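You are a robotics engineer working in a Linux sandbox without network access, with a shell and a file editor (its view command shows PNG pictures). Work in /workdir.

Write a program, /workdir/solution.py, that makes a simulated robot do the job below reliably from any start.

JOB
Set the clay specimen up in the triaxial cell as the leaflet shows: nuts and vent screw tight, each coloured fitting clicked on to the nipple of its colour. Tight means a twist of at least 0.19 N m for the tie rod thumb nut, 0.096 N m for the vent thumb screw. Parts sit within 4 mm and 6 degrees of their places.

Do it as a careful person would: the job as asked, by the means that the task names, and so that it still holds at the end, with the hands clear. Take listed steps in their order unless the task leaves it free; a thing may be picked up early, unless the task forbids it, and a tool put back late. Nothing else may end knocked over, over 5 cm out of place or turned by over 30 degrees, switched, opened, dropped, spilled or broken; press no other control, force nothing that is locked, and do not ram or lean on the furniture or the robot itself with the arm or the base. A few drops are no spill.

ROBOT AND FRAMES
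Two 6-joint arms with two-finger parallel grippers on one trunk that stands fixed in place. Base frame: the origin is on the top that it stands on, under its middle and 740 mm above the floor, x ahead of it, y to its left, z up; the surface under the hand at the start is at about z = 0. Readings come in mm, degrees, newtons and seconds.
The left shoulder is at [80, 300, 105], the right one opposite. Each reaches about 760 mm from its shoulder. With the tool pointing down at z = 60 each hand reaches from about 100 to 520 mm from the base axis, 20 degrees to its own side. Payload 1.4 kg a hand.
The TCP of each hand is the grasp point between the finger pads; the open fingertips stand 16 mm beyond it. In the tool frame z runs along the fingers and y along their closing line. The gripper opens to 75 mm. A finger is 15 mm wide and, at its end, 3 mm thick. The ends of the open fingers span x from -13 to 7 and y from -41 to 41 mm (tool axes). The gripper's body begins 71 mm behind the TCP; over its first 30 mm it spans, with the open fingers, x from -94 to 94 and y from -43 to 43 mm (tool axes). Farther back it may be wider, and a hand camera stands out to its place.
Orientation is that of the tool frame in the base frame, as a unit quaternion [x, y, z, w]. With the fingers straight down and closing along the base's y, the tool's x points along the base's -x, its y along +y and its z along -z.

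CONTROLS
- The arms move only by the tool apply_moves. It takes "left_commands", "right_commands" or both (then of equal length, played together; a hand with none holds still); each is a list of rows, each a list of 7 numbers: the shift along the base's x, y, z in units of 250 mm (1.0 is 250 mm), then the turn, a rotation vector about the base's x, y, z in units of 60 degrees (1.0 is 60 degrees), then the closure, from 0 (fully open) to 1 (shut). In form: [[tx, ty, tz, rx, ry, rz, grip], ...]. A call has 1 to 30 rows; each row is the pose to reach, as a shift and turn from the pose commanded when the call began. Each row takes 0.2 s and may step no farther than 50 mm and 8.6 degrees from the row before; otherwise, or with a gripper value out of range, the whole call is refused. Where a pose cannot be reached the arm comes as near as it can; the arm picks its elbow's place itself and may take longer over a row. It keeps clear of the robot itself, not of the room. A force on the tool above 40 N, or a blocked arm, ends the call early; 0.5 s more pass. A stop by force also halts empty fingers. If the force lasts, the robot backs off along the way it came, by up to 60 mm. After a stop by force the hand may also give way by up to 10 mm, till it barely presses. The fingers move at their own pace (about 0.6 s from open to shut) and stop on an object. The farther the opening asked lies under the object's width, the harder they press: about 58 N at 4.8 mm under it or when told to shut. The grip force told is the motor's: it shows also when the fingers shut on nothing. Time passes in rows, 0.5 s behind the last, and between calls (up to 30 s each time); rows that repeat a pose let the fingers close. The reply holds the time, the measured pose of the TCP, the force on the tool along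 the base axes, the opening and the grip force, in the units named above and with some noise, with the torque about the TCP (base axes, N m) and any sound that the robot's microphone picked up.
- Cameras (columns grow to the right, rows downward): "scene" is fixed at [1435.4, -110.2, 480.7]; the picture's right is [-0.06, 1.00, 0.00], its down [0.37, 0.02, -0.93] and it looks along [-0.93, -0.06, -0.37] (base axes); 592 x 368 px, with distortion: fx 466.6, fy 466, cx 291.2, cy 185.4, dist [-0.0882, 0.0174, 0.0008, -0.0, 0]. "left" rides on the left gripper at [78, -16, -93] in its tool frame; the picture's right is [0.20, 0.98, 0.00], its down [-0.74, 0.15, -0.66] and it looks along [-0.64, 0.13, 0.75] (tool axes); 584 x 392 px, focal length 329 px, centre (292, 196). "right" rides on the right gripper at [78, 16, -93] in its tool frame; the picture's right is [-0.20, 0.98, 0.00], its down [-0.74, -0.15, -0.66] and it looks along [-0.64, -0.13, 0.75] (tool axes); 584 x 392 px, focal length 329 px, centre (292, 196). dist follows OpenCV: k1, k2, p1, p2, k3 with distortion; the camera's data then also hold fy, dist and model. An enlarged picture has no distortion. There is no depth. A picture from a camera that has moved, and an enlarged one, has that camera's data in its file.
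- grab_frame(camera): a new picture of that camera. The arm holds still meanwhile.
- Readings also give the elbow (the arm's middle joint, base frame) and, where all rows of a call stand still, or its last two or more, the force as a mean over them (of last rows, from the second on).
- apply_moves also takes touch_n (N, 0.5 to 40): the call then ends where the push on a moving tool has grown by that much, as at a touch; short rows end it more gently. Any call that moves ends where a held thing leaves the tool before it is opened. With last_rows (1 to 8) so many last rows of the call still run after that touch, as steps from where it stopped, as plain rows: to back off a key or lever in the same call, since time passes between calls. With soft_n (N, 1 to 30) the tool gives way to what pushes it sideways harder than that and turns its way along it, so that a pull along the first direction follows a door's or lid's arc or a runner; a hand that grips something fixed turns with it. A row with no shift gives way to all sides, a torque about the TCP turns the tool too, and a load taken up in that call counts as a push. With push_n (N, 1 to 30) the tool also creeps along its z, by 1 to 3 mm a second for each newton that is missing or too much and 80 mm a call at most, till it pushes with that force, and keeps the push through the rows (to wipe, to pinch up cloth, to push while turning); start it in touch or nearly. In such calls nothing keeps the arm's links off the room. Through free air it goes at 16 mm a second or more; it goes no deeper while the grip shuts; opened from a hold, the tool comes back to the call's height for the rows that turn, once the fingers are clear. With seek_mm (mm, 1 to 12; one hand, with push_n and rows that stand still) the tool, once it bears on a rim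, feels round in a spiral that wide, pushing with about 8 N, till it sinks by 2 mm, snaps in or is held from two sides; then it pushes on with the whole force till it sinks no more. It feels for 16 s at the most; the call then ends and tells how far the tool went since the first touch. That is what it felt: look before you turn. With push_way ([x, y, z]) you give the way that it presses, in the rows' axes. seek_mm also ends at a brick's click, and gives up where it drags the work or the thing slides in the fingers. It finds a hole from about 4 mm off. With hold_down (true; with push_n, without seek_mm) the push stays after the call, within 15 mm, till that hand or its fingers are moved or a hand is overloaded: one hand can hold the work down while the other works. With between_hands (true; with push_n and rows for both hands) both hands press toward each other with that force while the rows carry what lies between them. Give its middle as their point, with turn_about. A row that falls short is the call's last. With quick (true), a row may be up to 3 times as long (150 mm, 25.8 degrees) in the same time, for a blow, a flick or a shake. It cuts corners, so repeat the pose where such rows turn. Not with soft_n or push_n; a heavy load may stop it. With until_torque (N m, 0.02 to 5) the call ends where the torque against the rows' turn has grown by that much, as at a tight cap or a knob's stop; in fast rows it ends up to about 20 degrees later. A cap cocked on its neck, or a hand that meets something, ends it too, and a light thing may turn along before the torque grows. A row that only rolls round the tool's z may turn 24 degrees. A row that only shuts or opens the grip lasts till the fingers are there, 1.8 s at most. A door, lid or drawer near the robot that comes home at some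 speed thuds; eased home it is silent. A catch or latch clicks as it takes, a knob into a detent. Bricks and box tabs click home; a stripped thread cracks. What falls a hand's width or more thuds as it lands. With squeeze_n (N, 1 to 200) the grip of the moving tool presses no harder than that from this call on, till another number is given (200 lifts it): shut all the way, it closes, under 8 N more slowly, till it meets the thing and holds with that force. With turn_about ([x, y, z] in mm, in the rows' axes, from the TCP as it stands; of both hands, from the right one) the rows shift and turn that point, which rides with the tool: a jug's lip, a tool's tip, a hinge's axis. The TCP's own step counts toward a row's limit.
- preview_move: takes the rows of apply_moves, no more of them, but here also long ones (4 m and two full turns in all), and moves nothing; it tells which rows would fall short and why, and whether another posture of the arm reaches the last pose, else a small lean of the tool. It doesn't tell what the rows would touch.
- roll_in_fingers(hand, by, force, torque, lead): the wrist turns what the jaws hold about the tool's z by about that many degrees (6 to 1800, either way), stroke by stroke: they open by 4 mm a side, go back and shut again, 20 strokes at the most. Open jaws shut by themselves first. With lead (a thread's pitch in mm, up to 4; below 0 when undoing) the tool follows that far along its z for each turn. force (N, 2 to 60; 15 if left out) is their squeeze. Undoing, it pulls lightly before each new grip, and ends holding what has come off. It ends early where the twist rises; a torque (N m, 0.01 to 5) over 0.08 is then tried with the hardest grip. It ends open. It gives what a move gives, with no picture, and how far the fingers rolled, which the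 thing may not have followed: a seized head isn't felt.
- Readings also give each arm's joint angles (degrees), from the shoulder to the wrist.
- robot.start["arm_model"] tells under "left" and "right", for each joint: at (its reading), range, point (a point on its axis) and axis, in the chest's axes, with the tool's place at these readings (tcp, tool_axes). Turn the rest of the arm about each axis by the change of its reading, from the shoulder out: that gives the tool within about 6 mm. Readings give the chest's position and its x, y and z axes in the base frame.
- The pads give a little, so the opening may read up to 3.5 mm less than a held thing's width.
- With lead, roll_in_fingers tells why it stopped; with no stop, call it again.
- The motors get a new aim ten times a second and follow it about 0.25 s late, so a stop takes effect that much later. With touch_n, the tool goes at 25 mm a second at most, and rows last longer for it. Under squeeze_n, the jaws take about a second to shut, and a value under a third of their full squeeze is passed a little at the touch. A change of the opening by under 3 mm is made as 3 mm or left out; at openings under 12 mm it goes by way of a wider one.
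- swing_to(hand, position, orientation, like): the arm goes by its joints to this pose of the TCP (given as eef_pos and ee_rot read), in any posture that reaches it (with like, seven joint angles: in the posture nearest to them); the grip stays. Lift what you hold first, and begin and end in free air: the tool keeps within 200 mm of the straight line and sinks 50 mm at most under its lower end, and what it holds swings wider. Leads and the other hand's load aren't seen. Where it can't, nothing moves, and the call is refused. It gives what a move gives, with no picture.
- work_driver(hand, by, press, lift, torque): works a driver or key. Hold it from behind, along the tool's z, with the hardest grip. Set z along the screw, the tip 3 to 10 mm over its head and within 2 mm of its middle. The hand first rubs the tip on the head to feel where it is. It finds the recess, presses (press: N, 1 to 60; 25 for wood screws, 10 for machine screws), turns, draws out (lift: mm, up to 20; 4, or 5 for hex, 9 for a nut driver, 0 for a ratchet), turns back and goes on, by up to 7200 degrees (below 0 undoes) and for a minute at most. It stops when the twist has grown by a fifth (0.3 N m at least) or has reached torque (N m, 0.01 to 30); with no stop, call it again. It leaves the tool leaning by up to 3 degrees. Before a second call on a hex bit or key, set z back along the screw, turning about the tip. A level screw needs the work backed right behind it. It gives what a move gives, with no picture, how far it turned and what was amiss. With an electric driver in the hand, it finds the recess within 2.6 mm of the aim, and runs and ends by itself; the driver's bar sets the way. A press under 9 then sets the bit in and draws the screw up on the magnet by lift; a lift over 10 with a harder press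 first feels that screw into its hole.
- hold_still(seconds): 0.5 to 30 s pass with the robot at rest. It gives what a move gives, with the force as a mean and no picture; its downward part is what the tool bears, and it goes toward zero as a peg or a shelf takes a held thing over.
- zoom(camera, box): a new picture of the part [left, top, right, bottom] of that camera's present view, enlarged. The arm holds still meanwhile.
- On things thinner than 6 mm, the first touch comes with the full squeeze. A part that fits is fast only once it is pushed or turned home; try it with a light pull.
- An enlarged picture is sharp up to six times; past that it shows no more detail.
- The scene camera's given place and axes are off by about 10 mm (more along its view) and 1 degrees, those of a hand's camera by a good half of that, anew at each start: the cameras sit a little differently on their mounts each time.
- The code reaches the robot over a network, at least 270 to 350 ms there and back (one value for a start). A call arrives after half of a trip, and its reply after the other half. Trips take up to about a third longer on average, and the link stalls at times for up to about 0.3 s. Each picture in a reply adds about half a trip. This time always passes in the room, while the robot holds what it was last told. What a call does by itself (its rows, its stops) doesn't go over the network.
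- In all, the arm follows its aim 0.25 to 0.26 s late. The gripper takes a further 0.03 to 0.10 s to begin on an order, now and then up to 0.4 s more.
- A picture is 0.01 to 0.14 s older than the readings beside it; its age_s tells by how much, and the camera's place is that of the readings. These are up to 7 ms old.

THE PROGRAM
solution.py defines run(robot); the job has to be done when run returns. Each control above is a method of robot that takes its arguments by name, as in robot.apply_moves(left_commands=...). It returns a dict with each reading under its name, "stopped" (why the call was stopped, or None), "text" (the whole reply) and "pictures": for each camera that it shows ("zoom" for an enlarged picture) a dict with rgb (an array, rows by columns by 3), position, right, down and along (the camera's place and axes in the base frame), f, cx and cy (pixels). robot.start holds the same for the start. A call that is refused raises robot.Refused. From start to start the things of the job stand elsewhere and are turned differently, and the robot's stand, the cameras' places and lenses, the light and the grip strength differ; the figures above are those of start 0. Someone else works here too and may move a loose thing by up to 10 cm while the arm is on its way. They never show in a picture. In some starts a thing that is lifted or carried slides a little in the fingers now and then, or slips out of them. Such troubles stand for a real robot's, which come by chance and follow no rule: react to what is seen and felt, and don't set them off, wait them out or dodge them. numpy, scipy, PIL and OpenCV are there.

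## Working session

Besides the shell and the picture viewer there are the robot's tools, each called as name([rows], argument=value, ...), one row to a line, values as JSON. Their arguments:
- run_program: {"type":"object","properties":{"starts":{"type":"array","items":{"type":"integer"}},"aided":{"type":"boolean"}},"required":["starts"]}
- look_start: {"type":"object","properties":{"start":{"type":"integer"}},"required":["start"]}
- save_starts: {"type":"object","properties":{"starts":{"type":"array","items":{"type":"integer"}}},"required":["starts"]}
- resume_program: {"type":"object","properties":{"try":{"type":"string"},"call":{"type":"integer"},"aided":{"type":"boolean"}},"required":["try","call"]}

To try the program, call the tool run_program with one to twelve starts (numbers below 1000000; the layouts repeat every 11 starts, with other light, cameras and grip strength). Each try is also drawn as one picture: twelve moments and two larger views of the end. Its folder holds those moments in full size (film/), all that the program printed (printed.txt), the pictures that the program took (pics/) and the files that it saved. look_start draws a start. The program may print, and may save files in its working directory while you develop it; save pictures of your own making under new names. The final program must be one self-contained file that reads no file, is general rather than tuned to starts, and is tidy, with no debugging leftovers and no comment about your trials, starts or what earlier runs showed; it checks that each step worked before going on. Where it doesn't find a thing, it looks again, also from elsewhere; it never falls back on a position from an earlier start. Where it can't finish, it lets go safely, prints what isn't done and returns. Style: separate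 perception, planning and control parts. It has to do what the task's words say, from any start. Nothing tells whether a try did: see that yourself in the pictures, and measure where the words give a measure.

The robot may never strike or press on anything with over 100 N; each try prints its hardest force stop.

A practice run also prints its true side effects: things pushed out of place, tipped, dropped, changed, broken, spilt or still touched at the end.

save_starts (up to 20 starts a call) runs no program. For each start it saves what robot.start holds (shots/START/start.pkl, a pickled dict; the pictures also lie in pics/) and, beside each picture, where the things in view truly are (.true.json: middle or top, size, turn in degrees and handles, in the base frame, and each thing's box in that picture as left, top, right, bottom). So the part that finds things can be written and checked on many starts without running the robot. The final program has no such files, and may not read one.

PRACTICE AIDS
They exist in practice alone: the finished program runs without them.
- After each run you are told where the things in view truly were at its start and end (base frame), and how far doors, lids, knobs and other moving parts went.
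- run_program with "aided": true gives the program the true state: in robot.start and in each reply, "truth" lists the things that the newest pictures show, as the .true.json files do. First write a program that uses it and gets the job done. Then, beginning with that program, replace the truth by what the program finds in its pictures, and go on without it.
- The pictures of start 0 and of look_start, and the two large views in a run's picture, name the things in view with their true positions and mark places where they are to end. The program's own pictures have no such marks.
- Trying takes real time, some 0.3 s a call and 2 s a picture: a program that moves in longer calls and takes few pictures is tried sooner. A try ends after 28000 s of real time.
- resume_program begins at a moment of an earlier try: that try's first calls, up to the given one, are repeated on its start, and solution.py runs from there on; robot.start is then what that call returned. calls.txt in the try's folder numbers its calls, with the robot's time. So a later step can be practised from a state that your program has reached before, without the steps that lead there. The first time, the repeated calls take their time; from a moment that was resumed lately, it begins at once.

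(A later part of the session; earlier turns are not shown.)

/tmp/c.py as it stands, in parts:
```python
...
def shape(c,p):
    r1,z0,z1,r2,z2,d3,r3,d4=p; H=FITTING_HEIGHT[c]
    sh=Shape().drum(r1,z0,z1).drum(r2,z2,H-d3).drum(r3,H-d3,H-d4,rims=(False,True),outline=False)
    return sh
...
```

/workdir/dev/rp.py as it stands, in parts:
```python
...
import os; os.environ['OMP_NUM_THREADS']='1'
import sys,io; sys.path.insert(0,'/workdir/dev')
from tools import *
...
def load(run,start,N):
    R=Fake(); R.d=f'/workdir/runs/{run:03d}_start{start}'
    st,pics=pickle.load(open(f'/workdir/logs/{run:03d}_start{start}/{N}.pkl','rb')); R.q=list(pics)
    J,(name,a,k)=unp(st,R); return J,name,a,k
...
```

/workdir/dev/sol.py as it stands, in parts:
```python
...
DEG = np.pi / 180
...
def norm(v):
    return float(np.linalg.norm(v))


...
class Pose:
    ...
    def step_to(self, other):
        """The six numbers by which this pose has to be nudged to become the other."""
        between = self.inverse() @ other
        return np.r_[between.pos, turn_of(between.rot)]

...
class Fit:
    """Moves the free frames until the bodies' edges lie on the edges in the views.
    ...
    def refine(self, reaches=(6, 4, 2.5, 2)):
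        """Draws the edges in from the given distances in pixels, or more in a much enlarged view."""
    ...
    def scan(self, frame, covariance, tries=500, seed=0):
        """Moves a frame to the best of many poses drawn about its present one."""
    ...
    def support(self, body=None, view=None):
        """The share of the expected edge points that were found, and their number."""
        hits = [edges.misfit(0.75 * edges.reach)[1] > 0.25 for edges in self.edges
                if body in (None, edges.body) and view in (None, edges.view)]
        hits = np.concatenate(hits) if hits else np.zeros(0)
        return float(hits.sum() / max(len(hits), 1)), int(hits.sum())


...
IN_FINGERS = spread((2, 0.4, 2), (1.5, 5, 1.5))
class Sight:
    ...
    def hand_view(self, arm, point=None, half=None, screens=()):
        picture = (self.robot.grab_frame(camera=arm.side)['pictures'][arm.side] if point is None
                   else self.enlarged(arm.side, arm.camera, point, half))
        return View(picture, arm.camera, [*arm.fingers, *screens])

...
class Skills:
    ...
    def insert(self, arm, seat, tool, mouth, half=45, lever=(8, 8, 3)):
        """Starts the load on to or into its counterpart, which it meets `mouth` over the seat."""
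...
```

```bash
cd /workdir; export OMP_NUM_THREADS=1; cat > dev/h1.py <<'E'
import sys; sys.path.insert(0,'/workdir/dev')
from rp import *
import re,time
np.set_printoptions(precision=1,suppress=True,linewidth=250)
run=int(sys.argv[1])
for s in map(int,sys.argv[2:]):
    for n in re.findall(r'in_hand#(\d+)',open(f'/workdir/logs/{run:03d}_start{s}/log.txt').read()):
        J,name,a,k=load(run,s,int(n)); arm=a[0]; body=arm.load
        if not body.shape.opaque: continue
        view=J.sight.hand_view(arm,body.middle,1.5*body.shape.extent+8); g0=arm.grasp.local; res=[]
        for seed,w in enumerate((0,1,3,8)):
            arm.grasp.local=g0; fit=Fit([(view,[body])],{arm.grasp:IN_FINGERS*max(w,1)})
            if w: fit.scan(arm.grasp,IN_FINGERS*w,1200,seed-1)
            sh,c=fit.refine((6,4,3,2,2)).support(); d=g0.step_to(arm.grasp.local)
            res.append((sh,c,d[:3],d[4]/DEG))
        dif=max(norm(r[2]-res[0][2]) for r in res[1:])
        print(run,s,n,body.name.replace(' ','_'),'%.1f'%dif,' | '.join('%.2f %d %s %.0f'%r for r in res),flush=True)
E
(timeout 560 python3 dev/h1.py 64 341 342 343 344 345 346 347 348 349 350 351 > /tmp/h64.txt 2>&1 & timeout 560 python3 dev/h1.py 63 330 331 332 333 334 335 336 337 338 339 340 > /tmp/h63.txt 2>&1; wait); cat /tmp/h6[34].txt | wc -l; cat /tmp/h6[34].txt | awk '$5>1.0' | cut -c1-200; echo; cat /tmp/h6[34].txt | awk '$5<=1.0 && $6<0.8' | cut -c1-200
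```

```text
656
63 330 4 red 6.1 0.98 292 [-0. -0.  0.] 0 | 0.98 292 [-0. -0.  0.] 0 | 0.88 242 [-2.2 -0.4  1.1] -7 | 0.90 271 [-5.9 -0.6  1.5] -3
63 330 38 disc 4.2 0.97 128 [-0.6  0.3  0.4] -1 | 0.95 127 [-1.4  0.   0.4] -1 | 0.96 131 [-1.7  0.1  0.4] -1 | 0.92 136 [-4.6 -0.9  0.6] -1
63 330 70 washer 21.8 0.99 191 [-1.   0.  -0.3] -0 | 1.00 191 [-0.4  0.  -1.1] 4 | 0.99 192 [-0.8  0.  -1.1] 4 | 0.78 171 [20.8  1.1 -1. ] 4
63 330 72 washer 4.0 1.00 195 [1.1 0.  0.1] 1 | 0.79 150 [ 1.3 -0.   1.9] 1 | 1.00 221 [1.2 0.  0. ] 1 | 1.00 205 [5.1 0.2 0. ] 1
63 330 76 washer 23.2 0.98 176 [-0.6  0.2 -0.5] -0 | 1.00 177 [-0.4  0.  -1.3] 4 | 1.00 203 [ 4.4  0.  -2.2] 5 | 0.80 163 [22.6  1.2 -1.4] 4
63 330 78 washer 20.2 1.00 181 [-0.4  0.  -0. ] 0 | 0.85 150 [0.2 0.  1.5] -0 | 0.99 183 [-1.1  0.1 -0. ] 0 | 0.80 159 [19.7  1.9  1.6] 0
63 330 84 nut 4.3 1.00 201 [-0.9  0.   0.2] -0 | 1.00 201 [-0.9  0.   0.2] -0 | 1.00 201 [-1.   0.1  0.2] -0 | 0.95 181 [ 2.2  1.4 -2.4] 8
63 330 86 nut 10.8 1.00 202 [-0.3  0.1  0.1] -0 | 1.00 202 [-0.3  0.1  0.1] -0 | 1.00 202 [-0.4  0.1  0.1] -0 | 1.00 177 [ 7.3 -0.3  7.8] 5
63 330 95 nut 3.5 0.98 190 [-0.5  0.1  0.2] -1 | 0.98 189 [-0.5  0.1  0.2] -1 | 0.94 174 [ 1.9  0.3 -2. ] 7 | 0.96 180 [ 1.9  1.2 -2. ] 7
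63 330 97 nut 8.9 1.00 194 [-0.5  0.3  0.1] 0 | 0.96 186 [ 0.1  0.4 -0.1] -2 | 0.96 186 [ 0.   0.5 -0. ] -2 | 0.99 146 [4.3 0.6 7.6] 8
63 330 109 nut 5.3 0.98 195 [-0.9 -0.3 -0. ] -2 | 0.99 201 [-2.  -0.   0.1] -2 | 0.98 179 [ 3.2  0.3 -2.6] 6 | 0.98 179 [ 3.6  0.3 -2.6] 6
63 330 111 nut 9.3 1.00 202 [-0.7  0.1  0.2] 1 | 1.00 204 [-0.6  0.1  0.2] 1 | 1.00 207 [-0.9  0.2  0.3] 2 | 0.97 176 [ 2.1 -0.1  9.1] 5
63 330 127 vent_screw 3.0 0.68 136 [-1.5  0.2  1.2] -1 | 0.94 199 [-1.2  0.2 -1.8] 3 | 0.94 199 [-1.3  0.2 -1.7] 3 | 0.94 205 [-2.1  0.3 -1.6] 3
63 331 22 pad 8.0 0.98 270 [ 0.3 -0.1 -0.2] 1 | 0.98 270 [ 0.3 -0.1 -0.2] 1 | 0.73 159 [-7.7 -0.5 -0.1] 3 | 0.98 270 [ 0.4 -0.1 -0.3] 1
63 331 38 disc 1.5 0.90 113 [-1.   0.   0.6] 1 | 0.94 120 [-1.6  0.   1.4] -2 | 0.94 120 [-2.1  0.1  1.5] -1 | 0.95 123 [-2.2  0.3  1.5] -1
63 331 39 disc 1.2 0.98 123 [-0.6  0.3 -0. ] 0 | 0.98 123 [-0.6  0.3 -0. ] 0 | 0.98 126 [-0.9  0.8 -0. ] 0 | 0.96 124 [-1.5  1.1  0. ] 0
63 332 26 disc 4.6 0.86 112 [ 0.7 -0.   1. ] 1 | 0.88 115 [ 0.6 -0.   1. ] 1 | 0.76 96 [ 1.8 -0.2  0.7] 0 | 0.80 99 [ 5.1 -0.7 -0.2] -1
63 332 27 disc 2.4 0.82 102 [ 3.5 -0.2 -1. ] -1 | 0.73 93 [ 1.4 -0.1  0.3] -4 | 0.75 94 [ 1.8 -0.1  0.2] -4 | 0.76 97 [ 2.  -0.3  0.2] -4
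63 332 39 disc 7.1 0.95 135 [-1.1  0.3  0.1] 0 | 0.95 135 [-1.1  0.3  0.1] 0 | 0.96 138 [-1.6  0.4  0.2] 0 | 0.72 131 [-7.9  2.2  1. ] 1
63 332 71 washer 1.1 0.98 174 [-0.1  0.3  0.2] -0 | 0.99 177 [-0.1  0.  -0.8] 6 | 0.99 177 [-0.2  0.  -0.8] 6 | 0.99 176 [-0.3  0.1 -0.8] 6
63 332 73 washer 15.3 0.95 169 [0.2 0.1 0.5] -1 | 0.90 157 [ 3.2 -0.   2.1] 0 | 0.94 229 [11.9  0.9 -9.4] 4 | 0.96 191 [12.6  0.2  2.1] -0
63 332 77 washer 2.2 0.99 196 [-0.4  0.2 -0.3] -0 | 0.99 196 [-0.5  0.2 -0.3] -0 | 0.92 184 [-0.5 -0.  -2.2] 10 | 0.88 189 [-1.5 -0.4 -2.1] 9
63 332 79 washer 7.4 1.00 198 [-0.3  0.   0. ] -0 | 0.99 198 [-0.2  0.   0. ] -0 | 0.96 183 [-0.9 -0.1  1.6] 8 | 1.00 187 [ 6.5 -0.1 -3. ] 10
63 332 83 nut 5.9 1.00 206 [-0.8  0.2 -0.1] -0 | 1.00 205 [-0.8  0.2 -0.1] -0 | 1.00 206 [-1.   0.2 -0.1] -0 | 0.93 186 [ 3.7  1.2 -3.8] 10
63 332 94 nut 4.3 0.98 188 [ 1.  -0.1 -0.2] -1 | 0.98 188 [ 1.  -0.1 -0.2] -1 | 0.98 186 [ 1.6 -0.2 -0.3] -1 | 0.99 179 [ 4.   1.  -3.1] 9
63 332 96 nut 5.3 0.99 193 [-1.4  0.3  0.4] 1 | 0.99 193 [-1.4  0.3  0.4] 1 | 0.99 197 [-1.9  0.5  0.5] 1 | 0.96 179 [ 2.6  0.7 -2.9] 11
63 332 105 nut 4.5 0.96 183 [-0.4  0.1  0.2] -2 | 0.94 183 [-1.2  0.2  0.4] -2 | 0.95 184 [-1.6  0.4  0.4] -2 | 0.98 175 [ 3.   0.8 -2.6] 8
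63 332 107 nut 6.1 0.99 195 [-1.   0.2  0.3] 2 | 0.99 195 [-1.   0.2  0.3] 2 | 0.99 196 [-1.4  0.2  0.4] 2 | 0.95 172 [ 3.9  1.5 -3.1] 11
63 332 121 vent_screw 1.1 0.87 171 [-0.4  0.   0.2] -0 | 1.00 191 [ 0.5 -0.1 -0.3] -3 | 1.00 191 [ 0.6 -0.1 -0.3] -3 | 1.00 191 [ 0.6 -0.1 -0.3] -3
63 332 134 ram 3.8 0.93 168 [ 0.9 -0.2 -0.2] 4 | 0.93 168 [ 1.  -0.2 -0.2] 4 | 0.90 176 [-2.4  0.1  1.3] -2 | 0.91 177 [-2.5  0.1  1.4] -2
63 332 136 ram 6.2 0.81 147 [-0.2 -0.1 -0.1] 0 | 0.84 162 [-3.9  0.4  1.4] -5 | 0.87 159 [ 1.6 -0.3  1. ] -8 | 0.86 172 [-6.1  0.7  1.6] -4
63 333 7 blue 16.3 0.42 120 [-0.9  0.2  0.1] 4 | 0.52 219 [-2.1 -0.1 -2.7] -15 | 0.50 214 [-2.1 -0.1 -2.7] -16 | 0.77 314 [  0.7   0.2 -16.1] -15
63 334 26 disc 3.7 0.73 101 [ 0.8 -0.3 -0.9] -0 | 0.73 101 [ 0.8 -0.3 -0.9] -0 | 0.88 119 [ 2.4 -0.7 -1.3] -1 | 0.97 123 [ 4.4 -0.7 -1.7] -1
63 334 64 washer 3.4 0.91 182 [ 0.2 -0.  -0.6] 0 | 0.91 182 [ 0.2 -0.  -0.6] 0 | 0.91 178 [ 0.6 -0.1 -0.8] -0 | 0.84 154 [ 3.2 -0.6 -2. ] -1
63 334 76 washer 3.1 0.87 172 [ 0.4 -0.  -0. ] -0 | 0.87 173 [ 0.4 -0.  -0. ] -0 | 0.87 169 [ 1.1 -0.1 -0.4] -0 | 0.87 160 [ 3.2 -0.4 -1.3] -1
63 334 82 nut 3.7 0.99 187 [-0.5  0.1  0.6] -0 | 1.00 188 [-0.5  0.1  0.6] -0 | 0.96 173 [ 1.9  0.6 -1.8] 8 | 0.96 175 [ 1.9  1.4 -1.8] 8
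63 334 84 nut 4.2 1.00 189 [-0.5  0.3  0.1] 0 | 1.00 191 [-0.5  0.2  0.1] -0 | 1.00 194 [-1.   0.3  0.2] -0 | 0.97 173 [ 2.8  1.  -2.5] 8
63 334 95 nut 3.2 0.97 174 [1.8 0.  0.3] -0 | 0.97 176 [-0.6  0.4  0.6] -1 | 0.97 178 [-1.   0.6  0.6] -0 | 0.98 176 [ 3.9  1.3 -1.7] 7
63 334 97 nut 5.1 0.99 180 [ 0.1  0.3 -0. ] 0 | 0.99 179 [ 0.1  0.3 -0. ] 0 | 0.99 182 [-0.   0.4  0. ] 0 | 0.98 173 [ 4.6  1.2 -2.3] 7
63 334 107 nut 3.7 0.78 147 [ 1.2  0.  -0.6] 3 | 1.00 201 [-2.1  0.1  1.2] -2 | 0.99 179 [ 3.2  0.5 -1.6] 6 | 0.99 180 [ 3.2  0.6 -1.6] 6
63 334 109 nut 9.7 1.00 202 [-0.5  0.1  0.2] 1 | 1.00 202 [-0.5  0.1  0.2] 1 | 1.00 202 [-0.6  0.1  0.2] 1 | 0.97 174 [ 3.3 -0.1  9.2] 3
63 334 125 vent_screw 2.6 0.97 186 [-1.5  0.3  0.4] 1 | 0.97 186 [-1.5  0.3  0.5] 1 | 0.93 176 [-3.5  0.6  2.1] -6 | 0.97 186 [-1.6  0.3  0.5] 1
63 334 140 ram 1.1 0.98 169 [ 0.4 -0.3 -0.1] 3 | 0.96 162 [ 1.  -0.4 -0.6] 5 | 0.97 162 [ 1.3 -0.4 -0.6] 5 | 0.96 161 [ 1.4 -0.5 -0.6] 5
63 334 142 ram 5.8 0.92 155 [-0.5  0.1  0.3] -2 | 0.92 155 [-0.5  0.1  0.3] -2 | 0.89 158 [-2.7  0.5  1.3] -7 | 0.92 171 [-6.1  1.   1.5] -5
63 335 3 red 5.0 0.67 216 [-4.  -0.2  0.2] 2 | 1.00 278 [ 1.  -0.1 -0.6] -0 | 1.00 278 [ 1.  -0.1 -0.7] -0 | 0.99 277 [ 1.  -0.1 -0.7] -0
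63 335 32 specimen 2.4 0.98 213 [ 0.6  0.  -0.4] -1 | 0.99 211 [ 2.4 -0.4 -1. ] 1 | 0.99 211 [ 2.4 -0.4 -1. ] 1 | 0.99 211 [ 2.8 -0.4 -1.1] 2
63 335 70 washer 1.4 0.99 192 [-1.1  0.2  0.2] -0 | 0.99 191 [-1.1  0.2  0.2] -0 | 0.98 188 [-0.5  0.2 -1.1] 6 | 0.98 187 [-1.2  0.2 -1. ] 6
63 335 72 washer 11.6 0.90 171 [ 0.7  0.1 -0.5] 4 | 0.96 200 [2.2 0.  5.2] 4 | 0.91 177 [-0.9 -0.1  3.8] 5 | 1.00 197 [11.2  0.1  4.6] 4
63 335 76 washer 11.1 0.94 170 [-0.9  0.2 -0.4] 0 | 0.97 191 [ 1.9  0.1 -2.4] 8 | 0.99 180 [-0.5  0.  -1.5] 6 | 1.00 178 [ 9.8 -0.1 -3.4] 7
63 335 78 washer 16.5 1.00 175 [ 0.9 -0.   0.6] -1 | 0.94 217 [ 0.5  0.4 -5.7] 1 | 0.94 245 [-4.   1.2 -5.5] 2 | 0.94 202 [16.6  2.4 -3.9] 2
63 335 82 nut 4.5 1.00 190 [-1.1  0.1  0.6] -0 | 1.00 190 [-1.1  0.1  0.6] -0 | 1.00 190 [-1.3  0.2  0.6] -0 | 0.96 175 [ 2.   1.2 -2.5] 10
63 335 84 nut 4.9 1.00 191 [-0.6  0.3  0.1] 0 | 1.00 191 [-0.5  0.3  0.1] 0 | 1.00 193 [-0.8  0.3  0.2] 0 | 0.98 180 [ 3.   1.2 -3.1] 10
63 335 94 nut 4.7 1.00 200 [-1.4  0.2  0.3] -0 | 1.00 200 [-1.4  0.2  0.3] -0 | 0.99 203 [-1.8  0.3  0.4] -0 | 0.94 182 [ 1.8  1.8 -2.8] 10
63 335 106 nut 5.4 0.95 189 [-1.1  0.   0.3] -2 | 0.97 193 [-1.2 -0.   0.3] -2 | 0.96 192 [-1.3 -0.   0.3] -2 | 0.95 177 [ 3.   1.5 -3. ] 9
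63 335 108 nut 4.7 1.00 202 [-0.7  0.2  0.3] 2 | 1.00 202 [-0.7  0.2  0.3] 2 | 0.99 201 [-0.9  0.2  0.3] 2 | 0.92 181 [ 2.4  1.8 -2.9] 12
63 335 122 vent_screw 2.5 0.64 131 [-2.1  0.3  1.7] -4 | 0.67 126 [ 0.3 -0.1  1.1] -5 | 0.68 128 [ 0.2 -0.1  1.1] -5 | 0.68 128 [ 0.2 -0.1  1.1] -5
63 336 32 specimen 2.1 0.98 233 [ 0.3 -0.1  0.4] -0 | 0.98 229 [ 1.8 -0.3 -0.2] 1 | 0.98 233 [ 0.3 -0.1  0.4] -0 | 0.97 228 [ 2.3 -0.4 -0.2] 1
63 336 39 disc 21.6 0.91 137 [-0.7  0.2  0.1] 0 | 0.90 136 [-0.7  0.2  0.1] 0 | 0.90 136 [-0.8  0.2  0.1] 0 | 0.89 120 [20.4 -0.2  4.4] 2
63 336 64 washer 1.2 0.99 194 [-0.9  0.1  0.1] -0 | 0.99 194 [-0.9  0.1  0.1] -0 | 0.98 190 [-0.3  0.1 -1. ] 6 | 0.97 191 [-1.1  0.1 -0.9] 6
63 336 66 washer 11.1 0.93 185 [-0.9  0.1 -0.3] 2 | 0.92 176 [-0.7 -0.   3.1] 4 | 0.88 189 [-6.6 -0.5  3.6] 4 | 0.82 212 [-11.2  -0.2   4. ] 4
63 336 70 washer 7.8 0.94 168 [-0.5  0.3 -0.2] -0 | 0.95 175 [ 2.3  0.  -2. ] 6 | 0.96 198 [ 3.6  0.1 -2.2] 6 | 1.00 172 [ 7.1  0.5 -2. ] 4
63 336 72 washer 6.6 1.00 188 [ 1.5 -0.  -0. ] -0 | 0.89 156 [3.2 0.  2.6] -0 | 0.92 227 [ 0.6 -0.  -6.6] 2 | 0.92 226 [ 0.7  0.1 -6.6] 2
63 336 84 nut 5.3 1.00 203 [-0.2  0.1  0.1] 0 | 1.00 203 [-0.2  0.1  0.1] 0 | 1.00 203 [-0.3  0.1  0.1] 0 | 0.94 184 [ 3.8  1.1 -3.3] 10
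63 336 94 nut 3.5 0.99 180 [ 1.1 -0.  -0. ] -1 | 0.97 181 [-0.1  0.   0.1] -1 | 0.97 172 [ 2.2 -0.3 -0.3] -1 | 0.97 173 [ 3.   1.3 -2.6] 9
63 336 96 nut 4.7 1.00 189 [-0.2  0.3  0.2] 1 | 0.99 188 [-0.2  0.3  0.2] 1 | 0.97 171 [ 3.1  0.4 -2.7] 10 | 0.98 173 [ 3.4  0.9 -2.8] 10
63 336 106 nut 5.3 0.97 183 [-0.5  0.2  0.6] -2 | 0.98 185 [-0.6  0.2  0.6] -2 | 0.98 171 [ 2.6  0.5 -2.1] 8 | 0.99 173 [ 3.9  0.7 -2.4] 8
63 336 108 nut 4.4 1.00 190 [-0.8  0.1  0.3] 2 | 1.00 190 [-0.7  0.1  0.3] 2 | 1.00 190 [-0.8  0.1  0.3] 2 | 0.96 179 [ 2.2  1.7 -2.5] 10
63 336 138 ram 4.7 0.92 165 [ 0.3 -0.1 -0.4] 4 | 0.91 172 [-1.8  0.1  0.9] -1 | 0.94 179 [-3.   0.4  1. ] -2 | 0.93 181 [-4.1  0.5  1.1] -2
63 336 140 ram 3.2 0.98 181 [-0. -0.  0.] -0 | 0.98 181 [-0. -0.  0.] -0 | 0.96 181 [-0.9  0.1  0.3] 1 | 0.97 189 [-3.1  0.4  0.6] 1
63 337 21 pad 2.0 0.93 251 [-0.5  0.1  0.1] 0 | 0.72 189 [-0.4  0.1  2.2] 1 | 0.93 254 [-1.7  0.5  0.2] 0 | 0.92 249 [-0.5  0.1  0.1] 0
63 337 22 pad 1.8 0.55 143 [ 0.   0.3 -0.2] 1 | 0.95 256 [-0.2  0.  -2. ] -1 | 0.95 256 [-0.2  0.  -2. ] -1 | 0.94 252 [-0.3  0.  -1.9] -1
63 337 66 washer 8.4 0.77 132 [ 2.5 -0.  -0.3] 1 | 0.99 180 [-0.8  0.1  0.6] -0 | 0.98 176 [ 0.2  0.2 -0.9] 7 | 1.00 178 [10.5  0.2 -2.9] 8
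63 337 68 washer 8.0 0.94 175 [-0.8  0.  -0.2] 3 | 0.97 179 [-0.1  0.  -1.4] 8 | 0.97 178 [ 0.   0.1 -1.4] 8 | 1.00 168 [ 6.9 -0.2 -2.4] 8
63 337 72 washer 1.6 0.97 191 [-0.4  0.2 -0.3] -0 | 0.97 191 [-0.4  0.2 -0.3] -0 | 0.96 192 [-0.4  0.1 -1.8] 8 | 0.96 186 [-0.9  0.1 -1.7] 8
63 337 74 washer 9.7 0.91 178 [ 0.3  0.2 -0.4] 2 | 0.91 178 [ 0.3  0.2 -0.4] 2 | 0.98 174 [ 4.3 -0.   7.2] 5 | 1.00 173 [ 6.5 -0.1  7. ] 5
63 337 84 nut 5.1 0.99 187 [-0.6  0.1  0.2] -0 | 0.99 187 [-0.6  0.1  0.2] -0 | 0.99 192 [-0.8  0.2  0.2] -0 | 0.97 176 [ 2.9  1.7 -3.2] 10
63 337 86 nut 5.4 1.00 192 [-0.5  0.3  0.1] 0 | 1.00 192 [-0.4  0.3  0.1] 0 | 1.00 192 [-0.7  0.4  0.2] 0 | 0.92 205 [ 2.8  3.2 -3.1] 10
63 337 96 nut 5.2 0.99 190 [-0.7  0.1  0.7] -0 | 0.99 191 [-0.7  0.1  0.7] -0 | 1.00 192 [-0.9  0.2  0.7] -0 | 0.97 175 [ 3.1  1.4 -2.7] 10
63 337 98 nut 5.7 1.00 193 [-0.6  0.3  0.1] 0 | 1.00 192 [-0.6  0.3  0.1] 0 | 0.98 194 [-0.9  0.5  0.2] 0 | 0.95 171 [ 3.9  0.8 -3.4] 10
63 337 108 nut 5.0 0.97 190 [-0.7 -0.   0.7] -1 | 0.97 190 [-0.7 -0.   0.7] -1 | 0.97 190 [-0.8  0.   0.7] -1 | 0.97 179 [ 3.   1.2 -2.5] 10
63 337 110 nut 8.3 0.99 196 [-0.8  0.2  0.3] 2 | 0.99 196 [-0.8  0.2  0.3] 2 | 0.99 198 [-1.   0.3  0.3] 2 | 0.96 136 [ 3.5 -0.4  7.3] 11
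63 338 32 specimen 3.0 0.91 164 [-1.5  0.6 -0.5] -2 | 0.97 168 [ 1.2 -0.  -1.4] -0 | 0.98 168 [ 1.3 -0.  -1.4] 0 | 0.98 168 [ 1.3 -0.1 -1.4] 0
63 338 67 washer 1.9 1.00 188 [ 0.6 -0.1 -0.2] 1 | 1.00 188 [ 0.6 -0.1 -0.2] 1 | 1.00 186 [ 1.4 -0.1 -0.4] 1 | 1.00 185 [ 2.4 -0.3 -0.7] 0
63 338 71 washer 9.8 1.00 179 [-1.   0.1  0.2] -0 | 0.82 157 [ 0.1 -0.  -5.4] 9 | 0.69 198 [-5.8 -1.7 -7.5] 10 | 0.63 149 [ 2.6  0.6 -8.9] 10
63 338 73 washer 21.4 0.79 179 [-3.5 -0.6  0.2] -3 | 0.98 173 [-0.6  0.   4. ] -2 | 0.84 237 [ 5.2 -1.2 -7.7] -0 | 0.97 295 [ 13.8   0.2 -12.4] 5
63 338 77 washer 24.1 0.97 173 [-1.3  0.  -0.1] 2 | 0.99 180 [-1.1 -0.1 -1.2] 7 | 0.98 182 [-2.2  0.  -1. ] 7 | 0.85 265 [-25.3   0.4  -0.8] 8
63 338 79 washer 13.6 0.98 180 [-0.7  0.   0. ] 0 | 0.98 180 [-0.7 -0.   0. ] 0 | 0.97 183 [-1.8 -0.1  0. ] 0 | 0.97 317 [  7.5   1.1 -10.7] 5
63 338 83 nut 7.2 0.98 184 [ 0.8  0.  -0.1] -0 | 0.98 184 [ 0.8  0.  -0.1] -0 | 0.97 181 [ 1.7 -0.1 -0.4] -2 | 0.93 169 [ 6.4  1.4 -4.4] 9
63 338 85 nut 6.0 1.00 189 [-0.1  0.3  0. ] 0 | 1.00 189 [-0.1  0.3  0. ] 0 | 1.00 189 [-0.3  0.4  0. ] 0 | 1.00 185 [ 4.4  1.7 -3.6] 11
63 338 96 nut 6.1 0.97 186 [-0.3  0.3  0. ] -2 | 0.97 187 [-0.4  0.3  0. ] -2 | 0.96 188 [-0.6  0.4  0.1] -2 | 1.00 177 [ 5.1  0.1 -2.7] 6
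63 338 98 nut 10.4 0.60 118 [-1.1  0.1  0.2] -4 | 0.99 202 [-0.9  0.1 -2.1] 1 | 0.99 203 [-1.   0.1 -2. ] 1 | 0.97 137 [ 4.  -0.8  9.2] 9
63 339 21 pad 1.9 0.95 195 [-0.7  0.2 -0.1] 2 | 0.94 237 [-2.5  0.6 -0.5] 3 | 0.94 236 [-2.6  0.6 -0.5] 3 | 0.94 187 [-0.8  0.2 -0.1] 2
63 339 26 disc 1.5 0.91 143 [-0.8  0.2 -0.5] -0 | 0.89 135 [ 0.4 -0.1 -0.7] -1 | 0.89 133 [ 0.6 -0.2 -0.7] -1 | 0.89 133 [ 0.6 -0.2 -0.7] -1
63 339 38 disc 5.5 0.91 143 [-6.5 -0.3 -0. ] 0 | 0.96 130 [-1.1  0.2 -0.5] -1 | 0.96 131 [-1.8  0.4 -0.4] -1 | 0.95 130 [-1.6  1.  -0.4] -1
63 339 66 washer 2.8 0.50 92 [ 2.3  0.5 -1.4] 7 | 0.98 203 [-0.3  0.1 -1.2] 0 | 0.97 203 [-0.3  0.1 -1.1] 0 | 0.97 204 [-0.5  0.2 -1.1] 0
63 339 74 washer 7.1 0.99 186 [ 0.2  0.  -0. ] -0 | 0.99 186 [ 0.2  0.  -0. ] -0 | 0.99 186 [ 0.3  0.  -0.1] -0 | 0.96 178 [ 6.2 -0.  -3.8] 13
63 339 84 nut 5.5 1.00 193 [ 0.2  0.1 -0.1] -1 | 0.97 191 [-0.3  0.1 -0.2] -2 | 0.98 191 [-0.4  0.2 -0.2] -2 | 0.99 174 [ 5.1  0.1 -2.5] 5
63 339 86 nut 3.5 0.98 189 [ 0.4  0.2 -0.1] -0 | 0.98 189 [ 0.4  0.2 -0.1] -0 | 0.98 188 [ 0.3  0.3 -0.1] -0 | 0.98 178 [ 3.3  0.8 -2.1] 8
63 339 96 nut 5.8 1.00 196 [-0.4  0.2  0.2] -2 | 1.00 196 [-0.4  0.2  0.2] -2 | 1.00 196 [-0.6  0.3  0.3] -2 | 1.00 177 [ 4.9  0.1 -2. ] 5
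63 339 98 nut 11.5 0.87 192 [-2.8  0.5 -0.7] -1 | 0.99 205 [-0.6 -0.1 -1.9] 0 | 0.99 205 [-0.6 -0.1 -1.9] 0 | 0.96 139 [ 2.5 -0.4  9.4] 7
63 339 110 nut 8.8 0.99 192 [-0.7  0.1  0.2] 2 | 0.99 192 [-0.7  0.1  0.2] 2 | 0.99 194 [-1.3  0.2  0.3] 1 | 0.98 141 [ 2.5 -0.1  8.5] 8
63 339 125 vent_screw 3.4 0.85 166 [-1.8  0.3  0.4] -3 | 0.90 174 [ 1.  -0.  -1.4] 1 | 0.90 173 [ 1.1 -0.  -1.4] 1 | 0.91 174 [ 1.1 -0.  -1.4] 1
64 341 3 red 1.7 0.72 193 [-1.4 -0.3  1.6] -7 | 0.84 221 [-0.  -0.3  0.7] -2 | 0.82 216 [-0.  -0.4  0.7] -2 | 0.81 215 [ 0.  -0.4  0.7] -2
64 341 70 washer 1.6 0.97 184 [-0.7  0.1 -0.1] -0 | 0.99 185 [-0.1  0.  -1.2] 6 | 0.99 185 [-0.3  0.  -1.2] 6 | 1.00 188 [ 0.4  0.4 -1.3] 5
64 341 72 washer 8.1 1.00 196 [1.1 0.  0.1] 1 | 0.97 186 [-0.8  0.2  1.1] -6 | 0.95 250 [ 3.   0.5 -7.8] 4 | 1.00 209 [ 2.4 -0.1  0. ] 1
64 341 76 washer 8.4 0.91 163 [-0.9  0.2 -0.6] -0 | 1.00 183 [ 2.4 -0.  -2.4] 6 | 0.99 201 [ 3.8  0.1 -2.6] 6 | 1.00 172 [ 7.4  0.6 -2.5] 4
64 341 78 washer 3.7 1.00 177 [-0.9  0.   0.5] -1 | 1.00 177 [-0.9  0.   0.5] -1 | 0.99 176 [-2.7  0.1  0.4] -1 | 0.97 177 [-4.6  0.2  0.4] -1
64 341 94 nut 4.7 1.00 198 [-1.   0.1  0.1] -1 | 1.00 198 [-1.   0.1  0.1] -1 | 1.00 198 [-1.2  0.2  0.1] -0 | 0.95 181 [ 2.3  1.6 -2.9] 9
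64 341 107 nut 6.8 0.93 185 [-1.5  0.  -0.1] -1 | 0.95 190 [-0.9 -0.1 -0.3] -2 | 0.95 190 [-0.8 -0.2 -0.3] -2 | 0.93 170 [ 4.2  1.  -3.6] 8
64 342 54 pad 1.7 0.72 186 [-0.3  0.  -0.1] 1 | 0.68 177 [-0.2 -0.  -0.1] -1 | 0.67 176 [-0.2 -0.  -0.1] -1 | 0.62 162 [-0.2 -0.  -1.8] 6
64 342 82 washer 1.3 0.82 152 [-1.1  0.1 -0.4] 2 | 0.98 181 [-0.2  0.  -1.3] 6 | 0.99 183 [-0.5  0.  -1.2] 6 | 0.98 182 [-0.3  0.3 -1.2] 6
64 342 84 washer 8.3 0.70 131 [-1.3 -0.1  0.4] -2 | 0.91 169 [-0.4  0.2  1.1] -7 | 0.97 257 [-0.5  0.7 -7.8] 3 | 0.91 175 [-2.   0.4  1.1] -6
64 342 94 washer 5.0 0.88 160 [ 2.4 -0.1 -0.2] 1 | 1.00 203 [-1.5  0.1  0.7] -0 | 0.97 201 [ 3.8 -0.  -1.6] 7 | 1.00 203 [ 7.1  0.5 -2. ] 7
64 342 96 washer 3.9 0.88 179 [-0.2  0.2  0.1] -0 | 0.98 180 [0.4 0.  1.9] 5 | 0.98 203 [1.1 0.  3.7] 5 | 0.98 177 [1.1 0.3 1.8] 5
64 342 124 nut 4.3 0.95 182 [-0.4  0.1  0.5] -2 | 0.95 182 [-0.4  0.1  0.5] -2 | 0.94 182 [-0.5  0.1  0.5] -2 | 0.96 177 [ 2.4  1.6 -2.4] 9
64 342 126 nut 8.7 1.00 195 [-0.6  0.1  0.3] 2 | 1.00 194 [-0.6  0.1  0.3] 2 | 1.00 194 [-0.8  0.2  0.3] 2 | 0.97 138 [ 4.7 -0.9  7. ] 11
64 343 22 pad 9.9 0.99 181 [ 1.  -0.2 -0.5] 3 | 0.97 178 [ 1.  -0.2 -0.5] 3 | 0.97 178 [ 1.1 -0.2 -0.6] 3 | 0.83 238 [-8.4  2.3  1.6] 0
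64 343 39 disc 1.3 0.99 136 [ 0.3 -0.1  0.1] 0 | 0.94 130 [-0.5  0.1  0.6] -2 | 0.95 133 [-0.7  0.2  0.6] -2 | 0.95 131 [-0.9  0.3  0.6] -2
64 343 70 washer 5.7 0.98 185 [-1.7  0.  -0.4] -0 | 1.00 192 [ 2.2 -0.  -1.5] 3 | 1.00 204 [ 3.8  0.  -1.6] 3 | 0.93 198 [-5.2  0.3 -0.3] -0
64 343 72 washer 3.1 1.00 198 [0.6 0.  0.6] -0 | 1.00 178 [0.2 0.  1.1] -3 | 1.00 181 [-1.  -0.1  1.1] -2 | 0.99 186 [-2.5 -0.1  1.1] -2
64 343 76 washer 8.7 0.98 189 [-0.9  0.2  0.1] -0 | 0.73 165 [-1.8 -0.2 -4. ] 6 | 0.98 208 [ 4.5  0.1 -1.9] 6 | 1.00 212 [ 7.5  0.2 -2.2] 6
64 343 78 washer 13.8 0.94 214 [ 0.1  0.  -0.2] -0 | 0.97 191 [-0.1 -0.   3.2] -1 | 0.91 290 [10.8  1.8 -8.8] 5 | 0.96 189 [-0.1  0.   3.2] -1
64 343 82 nut 3.2 1.00 195 [0.3 0.1 0. ] -1 | 0.99 197 [ 0.2  0.1 -0.1] -2 | 0.99 197 [ 0.1  0.2 -0.1] -2 | 0.98 186 [ 2.6  1.3 -1.8] 5
64 343 84 nut 2.7 1.00 199 [-0.3  0.1  0.2] 1 | 1.00 199 [-0.2  0.1  0.2] 1 | 1.00 199 [-0.4  0.1  0.2] 2 | 0.96 185 [ 1.6  0.7 -1.6] 8
64 343 94 nut 5.1 0.98 195 [-0.3  0.2  0.1] -2 | 0.98 195 [-0.3  0.2  0.1] -2 | 0.98 195 [-0.6  0.2  0.1] -2 | 0.99 182 [ 4.4  0.3 -1.8] 4
64 343 108 nut 3.1 0.97 188 [-0.4  0.1  0.2] 2 | 0.97 188 [-0.4  0.1  0.2] 2 | 0.97 187 [-0.6  0.1  0.2] 2 | 0.97 183 [ 2.   1.1 -1.5] 7
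64 343 125 vent_screw 2.2 0.92 182 [-0.3 -0.3 -0.3] 0 | 0.93 190 [-2.  -0.1  0.9] -5 | 0.94 189 [-2.1 -0.   0.9] -5 | 0.94 190 [-2.2 -0.   0.9] -5
64 343 139 ram 1.5 0.98 197 [-1.2  0.1 -0. ] -2 | 0.94 184 [-0.1 -0.1 -1. ] 3 | 0.99 197 [-0.5 -0.  -0.5] 1 | 0.98 196 [-0.3  0.  -0.6] 1
64 344 23 pad 1.1 0.60 159 [ 1.4 -0.  -0.9] -2 | 0.98 284 [ 1.7 -0.1 -1.9] 1 | 0.98 284 [ 1.7 -0.1 -1.9] 1 | 0.98 285 [ 1.7 -0.1 -1.9] 1
64 344 41 disc 8.4 0.98 140 [-0.1  0.   0. ] -0 | 0.97 138 [-0.1  0.   0. ] -0 | 0.99 140 [0. 0. 0.] -0 | 0.89 109 [ 4.4 -0.   7.2] 8
64 344 78 washer 8.2 0.96 181 [-1.   0.2 -0.4] -0 | 0.99 184 [-0.3  0.  -1.2] 4 | 1.00 202 [ 4.  0. -2.] 5 | 1.00 203 [ 6.9  0.1 -2.3] 5
64 344 80 washer 15.1 1.00 187 [-0.5  0.   0. ] 0 | 0.98 174 [1.3 0.2 0.9] -3 | 0.86 215 [-2.3  0.5 -4.6] -0 | 0.84 245 [-15.6  -0.6   1.1] -2
64 344 84 nut 5.6 0.99 193 [-0.4  0.1  0.5] -0 | 0.99 193 [-0.5  0.2  0.4] -2 | 0.99 192 [-0.9  0.3  0.4] -2 | 1.00 178 [ 4.6  0.1 -2. ] 6
64 344 86 nut 6.5 0.82 178 [-2.9  0.4 -0.6] -1 | 1.00 205 [-0.9 -0.  -1.9] 3 | 1.00 205 [-1.  -0.  -1.9] 3 | 0.96 185 [ 2.5  0.1 -4.3] 9
64 344 97 nut 4.0 1.00 203 [-1.2  0.1  0.5] -1 | 1.00 203 [-1.2  0.1  0.5] -1 | 0.95 184 [ 1.9  1.  -1.9] 7 | 0.96 184 [ 1.7  1.  -1.8] 7
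64 344 99 nut 10.3 1.00 205 [-0.6  0.1  0.1] 0 | 1.00 206 [-0.6  0.1  0.1] 0 | 1.00 206 [-0.8  0.2  0.1] 0 | 0.99 181 [6.1 0.  8. ] 5
64 344 110 nut 6.2 0.99 202 [-1.5  0.1  0.3] -2 | 0.99 202 [-1.5  0.1  0.3] -2 | 0.98 183 [ 3.8  0.2 -2.2] 6 | 0.98 182 [ 4.1  0.1 -2.3] 6
64 344 112 nut 5.0 1.00 206 [-0.4  0.1  0.2] 1 | 1.00 204 [-0.4  0.1  0.2] 1 | 0.97 185 [ 3.1  0.5 -2.3] 9 | 0.95 181 [ 3.6  1.6 -2.3] 9
64 344 128 vent_screw 1.4 0.90 176 [-0.  -0.2  0. ] 2 | 0.95 186 [-0.9 -0.   1. ] -3 | 0.95 186 [-1. -0.  1.] -3 | 0.95 186 [-1. -0.  1.] -3
64 344 130 vent_screw 1.4 0.98 193 [-0.9  0.1  0.3] 1 | 0.97 193 [-1.7  0.2  1. ] -3 | 0.89 176 [-0.   0.  -0.8] 6 | 0.95 197 [-2.1  0.3  1.1] -3
64 344 143 ram 2.1 0.98 183 [-0.  -0.   0.1] 2 | 0.95 188 [-1.7  0.1  1. ] -1 | 0.98 183 [-0.  -0.   0.1] 2 | 0.96 189 [-2.   0.1  1. ] -1
64 344 145 ram 1.9 0.95 191 [-1.4  0.3  0.3] 1 | 0.96 192 [-1.4  0.3  0.3] 1 | 0.95 190 [-1.6  0.3  0.4] 1 | 0.95 193 [-3.3  0.4  0.6] 1
64 345 39 disc 1.9 0.91 125 [-0.3  0.   0. ] 0 | 0.91 125 [-0.3  0.   0. ] 0 | 0.91 125 [-0.4  0.   0. ] 0 | 0.93 137 [-2.2 -0.3  0.1] 0
64 345 72 washer 2.4 0.95 180 [-1.1  0.1  0.5] -0 | 0.96 191 [-1.   0.1  0.5] -0 | 0.94 181 [-0.1  0.  -1.7] 11 | 0.93 180 [-0.3  0.1 -1.7] 11
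64 345 74 washer 3.3 1.00 200 [-0.4  0.   0.1] 0 | 1.00 200 [-0.4  0.   0.1] 0 | 0.94 185 [-1.8 -0.1  1.8] 8 | 0.95 191 [-3.1 -0.3  2. ] 9
64 345 78 washer 7.4 0.99 175 [ 0.8 -0.1  0.2] -1 | 0.98 203 [ 1.4  0.  -1.2] 5 | 0.99 205 [ 3.3  0.  -1.3] 5 | 1.00 184 [ 8.  -0.2 -1.7] 5
64 345 80 washer 3.8 1.00 179 [1.  0.  0.6] -1 | 1.00 178 [1.  0.  0.6] -1 | 1.00 177 [2.7 0.  0.6] -1 | 0.99 174 [4.8 0.2 0.6] -1
64 345 85 nut 3.8 0.98 193 [-1.6  0.   1. ] -0 | 0.97 189 [-1.6  0.   1. ] -0 | 0.95 180 [ 1.1  0.8 -1.4] 8 | 0.97 182 [ 1.4  0.5 -1.4] 7
64 345 87 nut 13.4 0.99 196 [-0.6  0.2  0.1] 0 | 0.99 196 [-0.6  0.2  0.1] 0 | 0.99 196 [-0.7  0.2  0.1] 0 | 0.99 175 [10.6  0.   7.5] 3
64 345 97 nut 5.8 0.96 188 [-0.4  0.   0.7] -2 | 0.96 188 [-0.4  0.   0.7] -2 | 0.96 187 [-0.4  0.   0.7] -2 | 0.99 179 [ 4.7  0.  -2.1] 7
64 345 109 nut 5.4 0.99 193 [-1.7  0.2  0.7] -2 | 0.99 193 [-1.7  0.2  0.7] -2 | 0.94 177 [ 0.4  0.1 -1.4] 7 | 0.98 178 [ 3.  -0.3 -1.8] 6
64 345 111 nut 3.8 1.00 196 [-0.3 -0.   0.1] 2 | 1.00 196 [-0.3 -0.   0.1] 2 | 1.00 196 [-0.4 -0.   0.1] 2 | 0.96 180 [ 2.5  1.  -2.3] 9
64 345 131 vent_screw 2.9 0.24 56 [-3.3 -0.1  1. ] 4 | 0.54 115 [-2.4 -0.2  3.1] -2 | 0.60 118 [-1.  -0.2  2.8] -3 | 0.57 123 [-2.7 -0.1  3.2] -2
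64 345 133 vent_screw 15.1 0.87 190 [-2.4  0.1  0.7] 1 | 0.86 189 [-2.4  0.1  0.7] 1 | 0.87 190 [-2.5  0.1  0.7] 1 | 0.60 183 [-16.6  -0.3   5.8] -3
64 345 149 ram 4.2 0.91 156 [-0.1  0.   0.5] 2 | 0.91 151 [ 0.3 -0.   0. ] 4 | 0.89 155 [-1.8  0.1  1.3] -1 | 0.95 172 [-4.1  0.2  1.4] -2
64 345 151 ram 9.9 0.92 153 [-0.8 -0.   0.3] -2 | 0.90 155 [-3.   0.1  1.2] -5 | 0.74 147 [-10.6  -0.6   1.4] -4 | 0.91 164 [-5.1  0.2  1.3] -4
64 346 34 specimen 2.2 0.98 185 [ 1.4 -0.2 -0.3] 2 | 0.96 187 [ 0.8 -0.1  1.9] 1 | 0.96 186 [ 0.8 -0.1  1.9] 1 | 0.96 186 [ 0.8 -0.1  1.9] 1
64 346 35 specimen 2.3 0.91 178 [-0. -0. -0.] 0 | 0.99 187 [ 0.7 -0.2 -2.1] 1 | 0.99 186 [ 0.8 -0.2 -2.1] 1 | 0.98 186 [ 0.8 -0.2 -2.1] 1
64 346 40 disc 1.3 0.89 131 [-0.3 -0.1 -0. ] -1 | 0.88 130 [-0.3 -0.1 -0. ] -1 | 0.90 135 [-1.5  0.3  0.2] -1 | 0.91 136 [-1.5  0.3  0.2] -1
64 346 72 washer 1.8 1.00 188 [-0.7  0.2 -0.3] -0 | 1.00 188 [-0.7  0.2 -0.3] -0 | 1.00 186 [ 0.   0.1 -1.9] 8 | 1.00 186 [ 0.2  0.3 -1.9] 8
64 346 74 washer 10.5 0.92 173 [-0.4 -0.1 -0.3] 3 | 0.89 178 [ 3.9 -0.   6.2] 5 | 0.86 172 [-6.7 -0.6  5.3] 3 | 0.94 168 [5.5 0.  8.4] 2
64 347 39 disc 10.1 0.93 128 [-0.1  0.   0. ] -0 | 0.98 128 [ 1.2  0.1 -0. ] 0 | 0.93 129 [-0.2  0.1  0. ] -0 | 0.89 109 [ 7.2 -0.1  7. ] 8
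64 347 64 washer 1.1 0.99 184 [-0.7  0.2  0.1] -0 | 1.00 184 [-0.5  0.  -0.6] 4 | 1.00 186 [-1.   0.  -0.6] 4 | 0.99 187 [-1.6  0.2 -0.6] 4
64 347 66 washer 3.0 0.96 179 [-1.  -0.   0.1] -0 | 0.92 186 [-1.5 -0.1 -2.9] -0 | 0.97 183 [-0.8  0.1  1. ] -3 | 0.91 181 [-3.6  0.4  0.8] -4
64 347 76 washer 8.1 0.98 177 [-0.5  0.3 -0.2] -0 | 0.97 189 [ 2.  -0.  -1.7] 5 | 0.98 198 [ 4.   0.1 -1.9] 5 | 0.99 198 [ 7.3  0.4 -2.2] 5
64 347 78 washer 8.0 0.93 163 [ 0.9 -0.  -0. ] -0 | 1.00 179 [ 1.4  0.  -2.8] 1 | 0.99 175 [ 2.9  0.1 -2.8] 1 | 0.93 258 [-2.5  0.1 -7.3] 2
64 348 24 pad 3.2 0.98 251 [-0.2  0.2  0.2] -0 | 0.98 251 [-0.1  0.2  0.2] -0 | 0.98 251 [-0.1  0.2  0.2] -0 | 0.74 184 [-1.3  0.3  3.2] -1
64 348 30 disc 1.1 0.91 151 [-0.1  0.  -0.1] 0 | 0.93 147 [ 0.9 -0.3 -0.4] -0 | 0.93 147 [ 1.  -0.3 -0.4] -0 | 0.93 147 [ 1.  -0.3 -0.4] -0
64 348 67 washer 6.8 1.00 194 [-0.4  0.2 -0.2] -0 | 1.00 194 [-0.4  0.2 -0.2] -0 | 0.71 199 [-5.7  1.8 -4. ] 10 | 0.95 186 [-1.5 -0.2 -1.6] 8
64 348 69 washer 4.1 0.99 193 [-0.3  0.1  0. ] -0 | 0.99 177 [ 0.8 -0.   1.3] 8 | 0.99 175 [2.3 0.  1.1] 7 | 1.00 175 [3.7 0.1 0.9] 7
64 348 73 washer 5.7 0.99 176 [-0.6  0.2 -0. ] 0 | 0.99 176 [-0.6  0.2 -0. ] 0 | 0.83 149 [ 1.8  0.1 -5.2] 10 | 0.99 181 [-1.   0.1 -1.5] 8
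64 348 75 washer 7.4 1.00 182 [-0.6  0.1  0.1] 0 | 1.00 182 [-0.6  0.1  0.1] 0 | 0.90 168 [-3.5 -0.1  5.4] 3 | 0.99 176 [2. 0. 7.] 5
64 348 85 nut 1.4 0.98 193 [-1.3  0.1  0.4] -0 | 0.96 186 [ 0.1  0.1 -0.1] -2 | 0.96 186 [ 0.1  0.2 -0.1] -2 | 0.96 186 [ 0.   0.2 -0.1] -2
64 348 97 nut 5.9 0.98 193 [-0.8  0.1  0.1] -0 | 0.97 189 [ 0.  -0.1 -0.3] -2 | 0.97 189 [ 0.1 -0.1 -0.3] -2 | 0.95 177 [ 3.4  1.8 -3.7] 11
64 348 108 nut 4.9 0.97 187 [-0.7 -0.1  0.2] -2 | 0.97 187 [-0.7 -0.   0.2] -2 | 0.98 188 [-0.8 -0.1  0.2] -2 | 0.94 178 [ 2.2  2.2 -3. ] 10
64 348 128 vent_screw 2.2 0.99 191 [-1.2  0.2  0.4] 1 | 0.99 191 [-1.2  0.2  0.4] 1 | 0.95 183 [-2.8  0.4  1.8] -6 | 0.99 192 [-1.4  0.2  0.4] 1
64 348 143 ram 1.2 0.96 162 [-2.1  0.1  0.5] 1 | 0.96 161 [-2.1  0.2  0.5] 1 | 0.96 162 [-2.3  0.2  0.6] 1 | 0.97 166 [-3.3  0.4  0.8] 1
64 349 27 disc 5.8 0.97 139 [-0.3  0.   0. ] -0 | 0.97 140 [-0.3  0.   0. ] -0 | 0.95 137 [-0.4  0.1  0. ] 0 | 1.00 130 [ 5.4 -0.5 -0.7] -1
64 349 39 disc 7.8 0.96 137 [ 0.2 -0.   0.1] -0 | 0.97 137 [ 1.  -0.2 -0.1] -1 | 0.96 132 [ 2.6 -0.6 -0.2] -1 | 0.89 109 [4.6 0.8 6.5] 1
64 349 70 washer 10.2 0.99 180 [ 0.6  0.3 -0.4] -0 | 0.99 180 [ 0.6  0.3 -0.4] -0 | 0.97 179 [ 0.7  0.  -1.5] 6 | 0.67 203 [  2.7  -0.4 -10.4] 10
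64 349 72 washer 8.8 0.97 176 [0.1 0.  0. ] -0 | 0.97 176 [0.1 0.  0. ] -0 | 0.89 170 [ 0.2 -0.  -0. ] -0 | 0.98 196 [8.8 0.2 0.1] 6
64 349 81 washer 1.2 0.99 178 [-0.7  0.2 -0.2] -0 | 1.00 180 [-0.3  0.  -1.2] 5 | 1.00 180 [-0.9  0.  -1.1] 5 | 1.00 181 [-1.5  0.2 -1.1] 5
64 349 83 washer 12.9 0.93 168 [-1.3 -0.   0.3] -2 | 0.86 233 [-8.6  0.  -4.2] 1 | 0.89 240 [-6.7 -0.7 -4.6] 2 | 0.83 255 [-13.2   1.9  -4. ] 3
64 349 84 washer 7.0 0.75 206 [-3.5  0.2  0.9] -1 | 0.83 216 [-0.1 -0.5  1. ] -0 | 0.88 184 [1.6 0.2 4.2] -1 | 0.92 183 [ 2.6 -0.   4.2] -1
64 349 88 washer 1.3 1.00 180 [-0.9  0.2 -0.2] -0 | 1.00 180 [-0.3  0.  -1.3] 5 | 0.99 179 [-0.7  0.1 -1.2] 5 | 0.99 180 [-1.5  0.1 -1.2] 5
64 349 89 washer 4.8 0.86 159 [-1.1  0.   0.3] -2 | 0.89 157 [3.4 0.  2.1] 0 | 0.96 179 [-1.7  0.3  1.1] -6 | 0.97 183 [-2.4  0.4  1.1] -6
64 350 82 nut 5.8 0.99 189 [-0.2  0.3 -0. ] -0 | 0.99 185 [ 0.6 -0.  -0.3] -2 | 0.99 191 [-0.5  0.4  0. ] -0 | 0.96 174 [ 4.   1.7 -3.7] 11
64 350 84 nut 4.6 1.00 191 [-0.8  0.3  0.2] 2 | 1.00 191 [-0.8  0.3  0.2] 2 | 1.00 193 [-1.1  0.4  0.3] 2 | 0.98 185 [ 1.7  2.1 -3.1] 13
64 350 94 nut 1.1 0.99 188 [ 1.2 -0.1 -0.2] -1 | 0.97 187 [ 0.2  0.1 -0. ] -2 | 0.97 188 [ 0.1  0.1 -0. ] -2 | 0.97 188 [ 0.1  0.1 -0. ] -2
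64 350 108 nut 5.3 0.99 190 [-0.6  0.2 -0.1] 0 | 0.97 188 [-1.   0.1 -0. ] 0 | 0.98 188 [ 0.1  0.  -0.3] -2 | 0.96 175 [ 3.3  1.7 -3.4] 10
64 350 126 vent_screw 1.4 0.91 176 [-1.3  0.2  0.2] 0 | 0.99 185 [-0.1 -0.1 -0.4] -3 | 0.99 184 [-0.1 -0.1 -0.4] -3 | 0.99 185 [-0.1 -0.1 -0.4] -3
64 350 144 ram 1.3 0.98 172 [-0.3  0.   0.1] -0 | 0.92 164 [-1.2  0.3  0.4] 1 | 0.93 165 [-1.5  0.4  0.4] 1 | 0.98 173 [-0.3  0.   0.1] -0
64 351 22 ram 2.8 0.89 163 [-0.8  0.2  0.3] 1 | 0.88 163 [-0.9  0.2  0.3] 1 | 0.89 167 [-1.1  0.2  0.4] 1 | 0.94 183 [-3.6  0.3  0.8] 1
64 351 28 pad 5.1 0.95 249 [-0.   0.  -0.3] 0 | 0.96 257 [-2.   0.4 -0.2] 1 | 0.94 247 [-0.1  0.  -0.3] 0 | 0.76 194 [-2.3  0.5  4.2] 0
64 351 33 disc 2.9 0.73 93 [ 2.9 -0.2 -0.9] -2 | 0.73 93 [ 2.9 -0.3 -0.9] -2 | 0.94 118 [ 4.9 -0.5 -1.5] -2 | 0.95 118 [ 5.7 -0.6 -1.7] -2
64 351 34 disc 4.3 0.74 95 [ 0.4  0.4 -0. ] -0 | 0.76 99 [-0.8  0.4  0.3] 0 | 0.79 103 [-2.3  0.6  0.7] 1 | 0.80 106 [-3.8  0.5  1.1] 1

63 330 26 disc 0.7 0.79 111 [ 0.3 -0.2 -0.4] -1 | 0.79 111 [ 0.3 -0.2 -0.4] -1 | 0.78 107 [ 0.6 -0.3 -0.4] -1 | 0.76 103 [ 0.9 -0.4 -0.5] -1
63 333 8 blue 0.9 0.77 367 [-1.5 -0.4  0.3] 5 | 0.96 429 [-0.9 -0.3 -0.4] 8 | 0.96 429 [-0.9 -0.3 -0.4] 8 | 0.96 429 [-0.9 -0.3 -0.4] 8
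64 341 39 disc 0.8 0.76 109 [-0.1  0.  -0. ] -0 | 0.77 110 [-0.1  0.  -0. ] -0 | 0.77 110 [-0.1  0.   0. ] -0 | 0.81 118 [-0.9  0.2  0.1] -0
```

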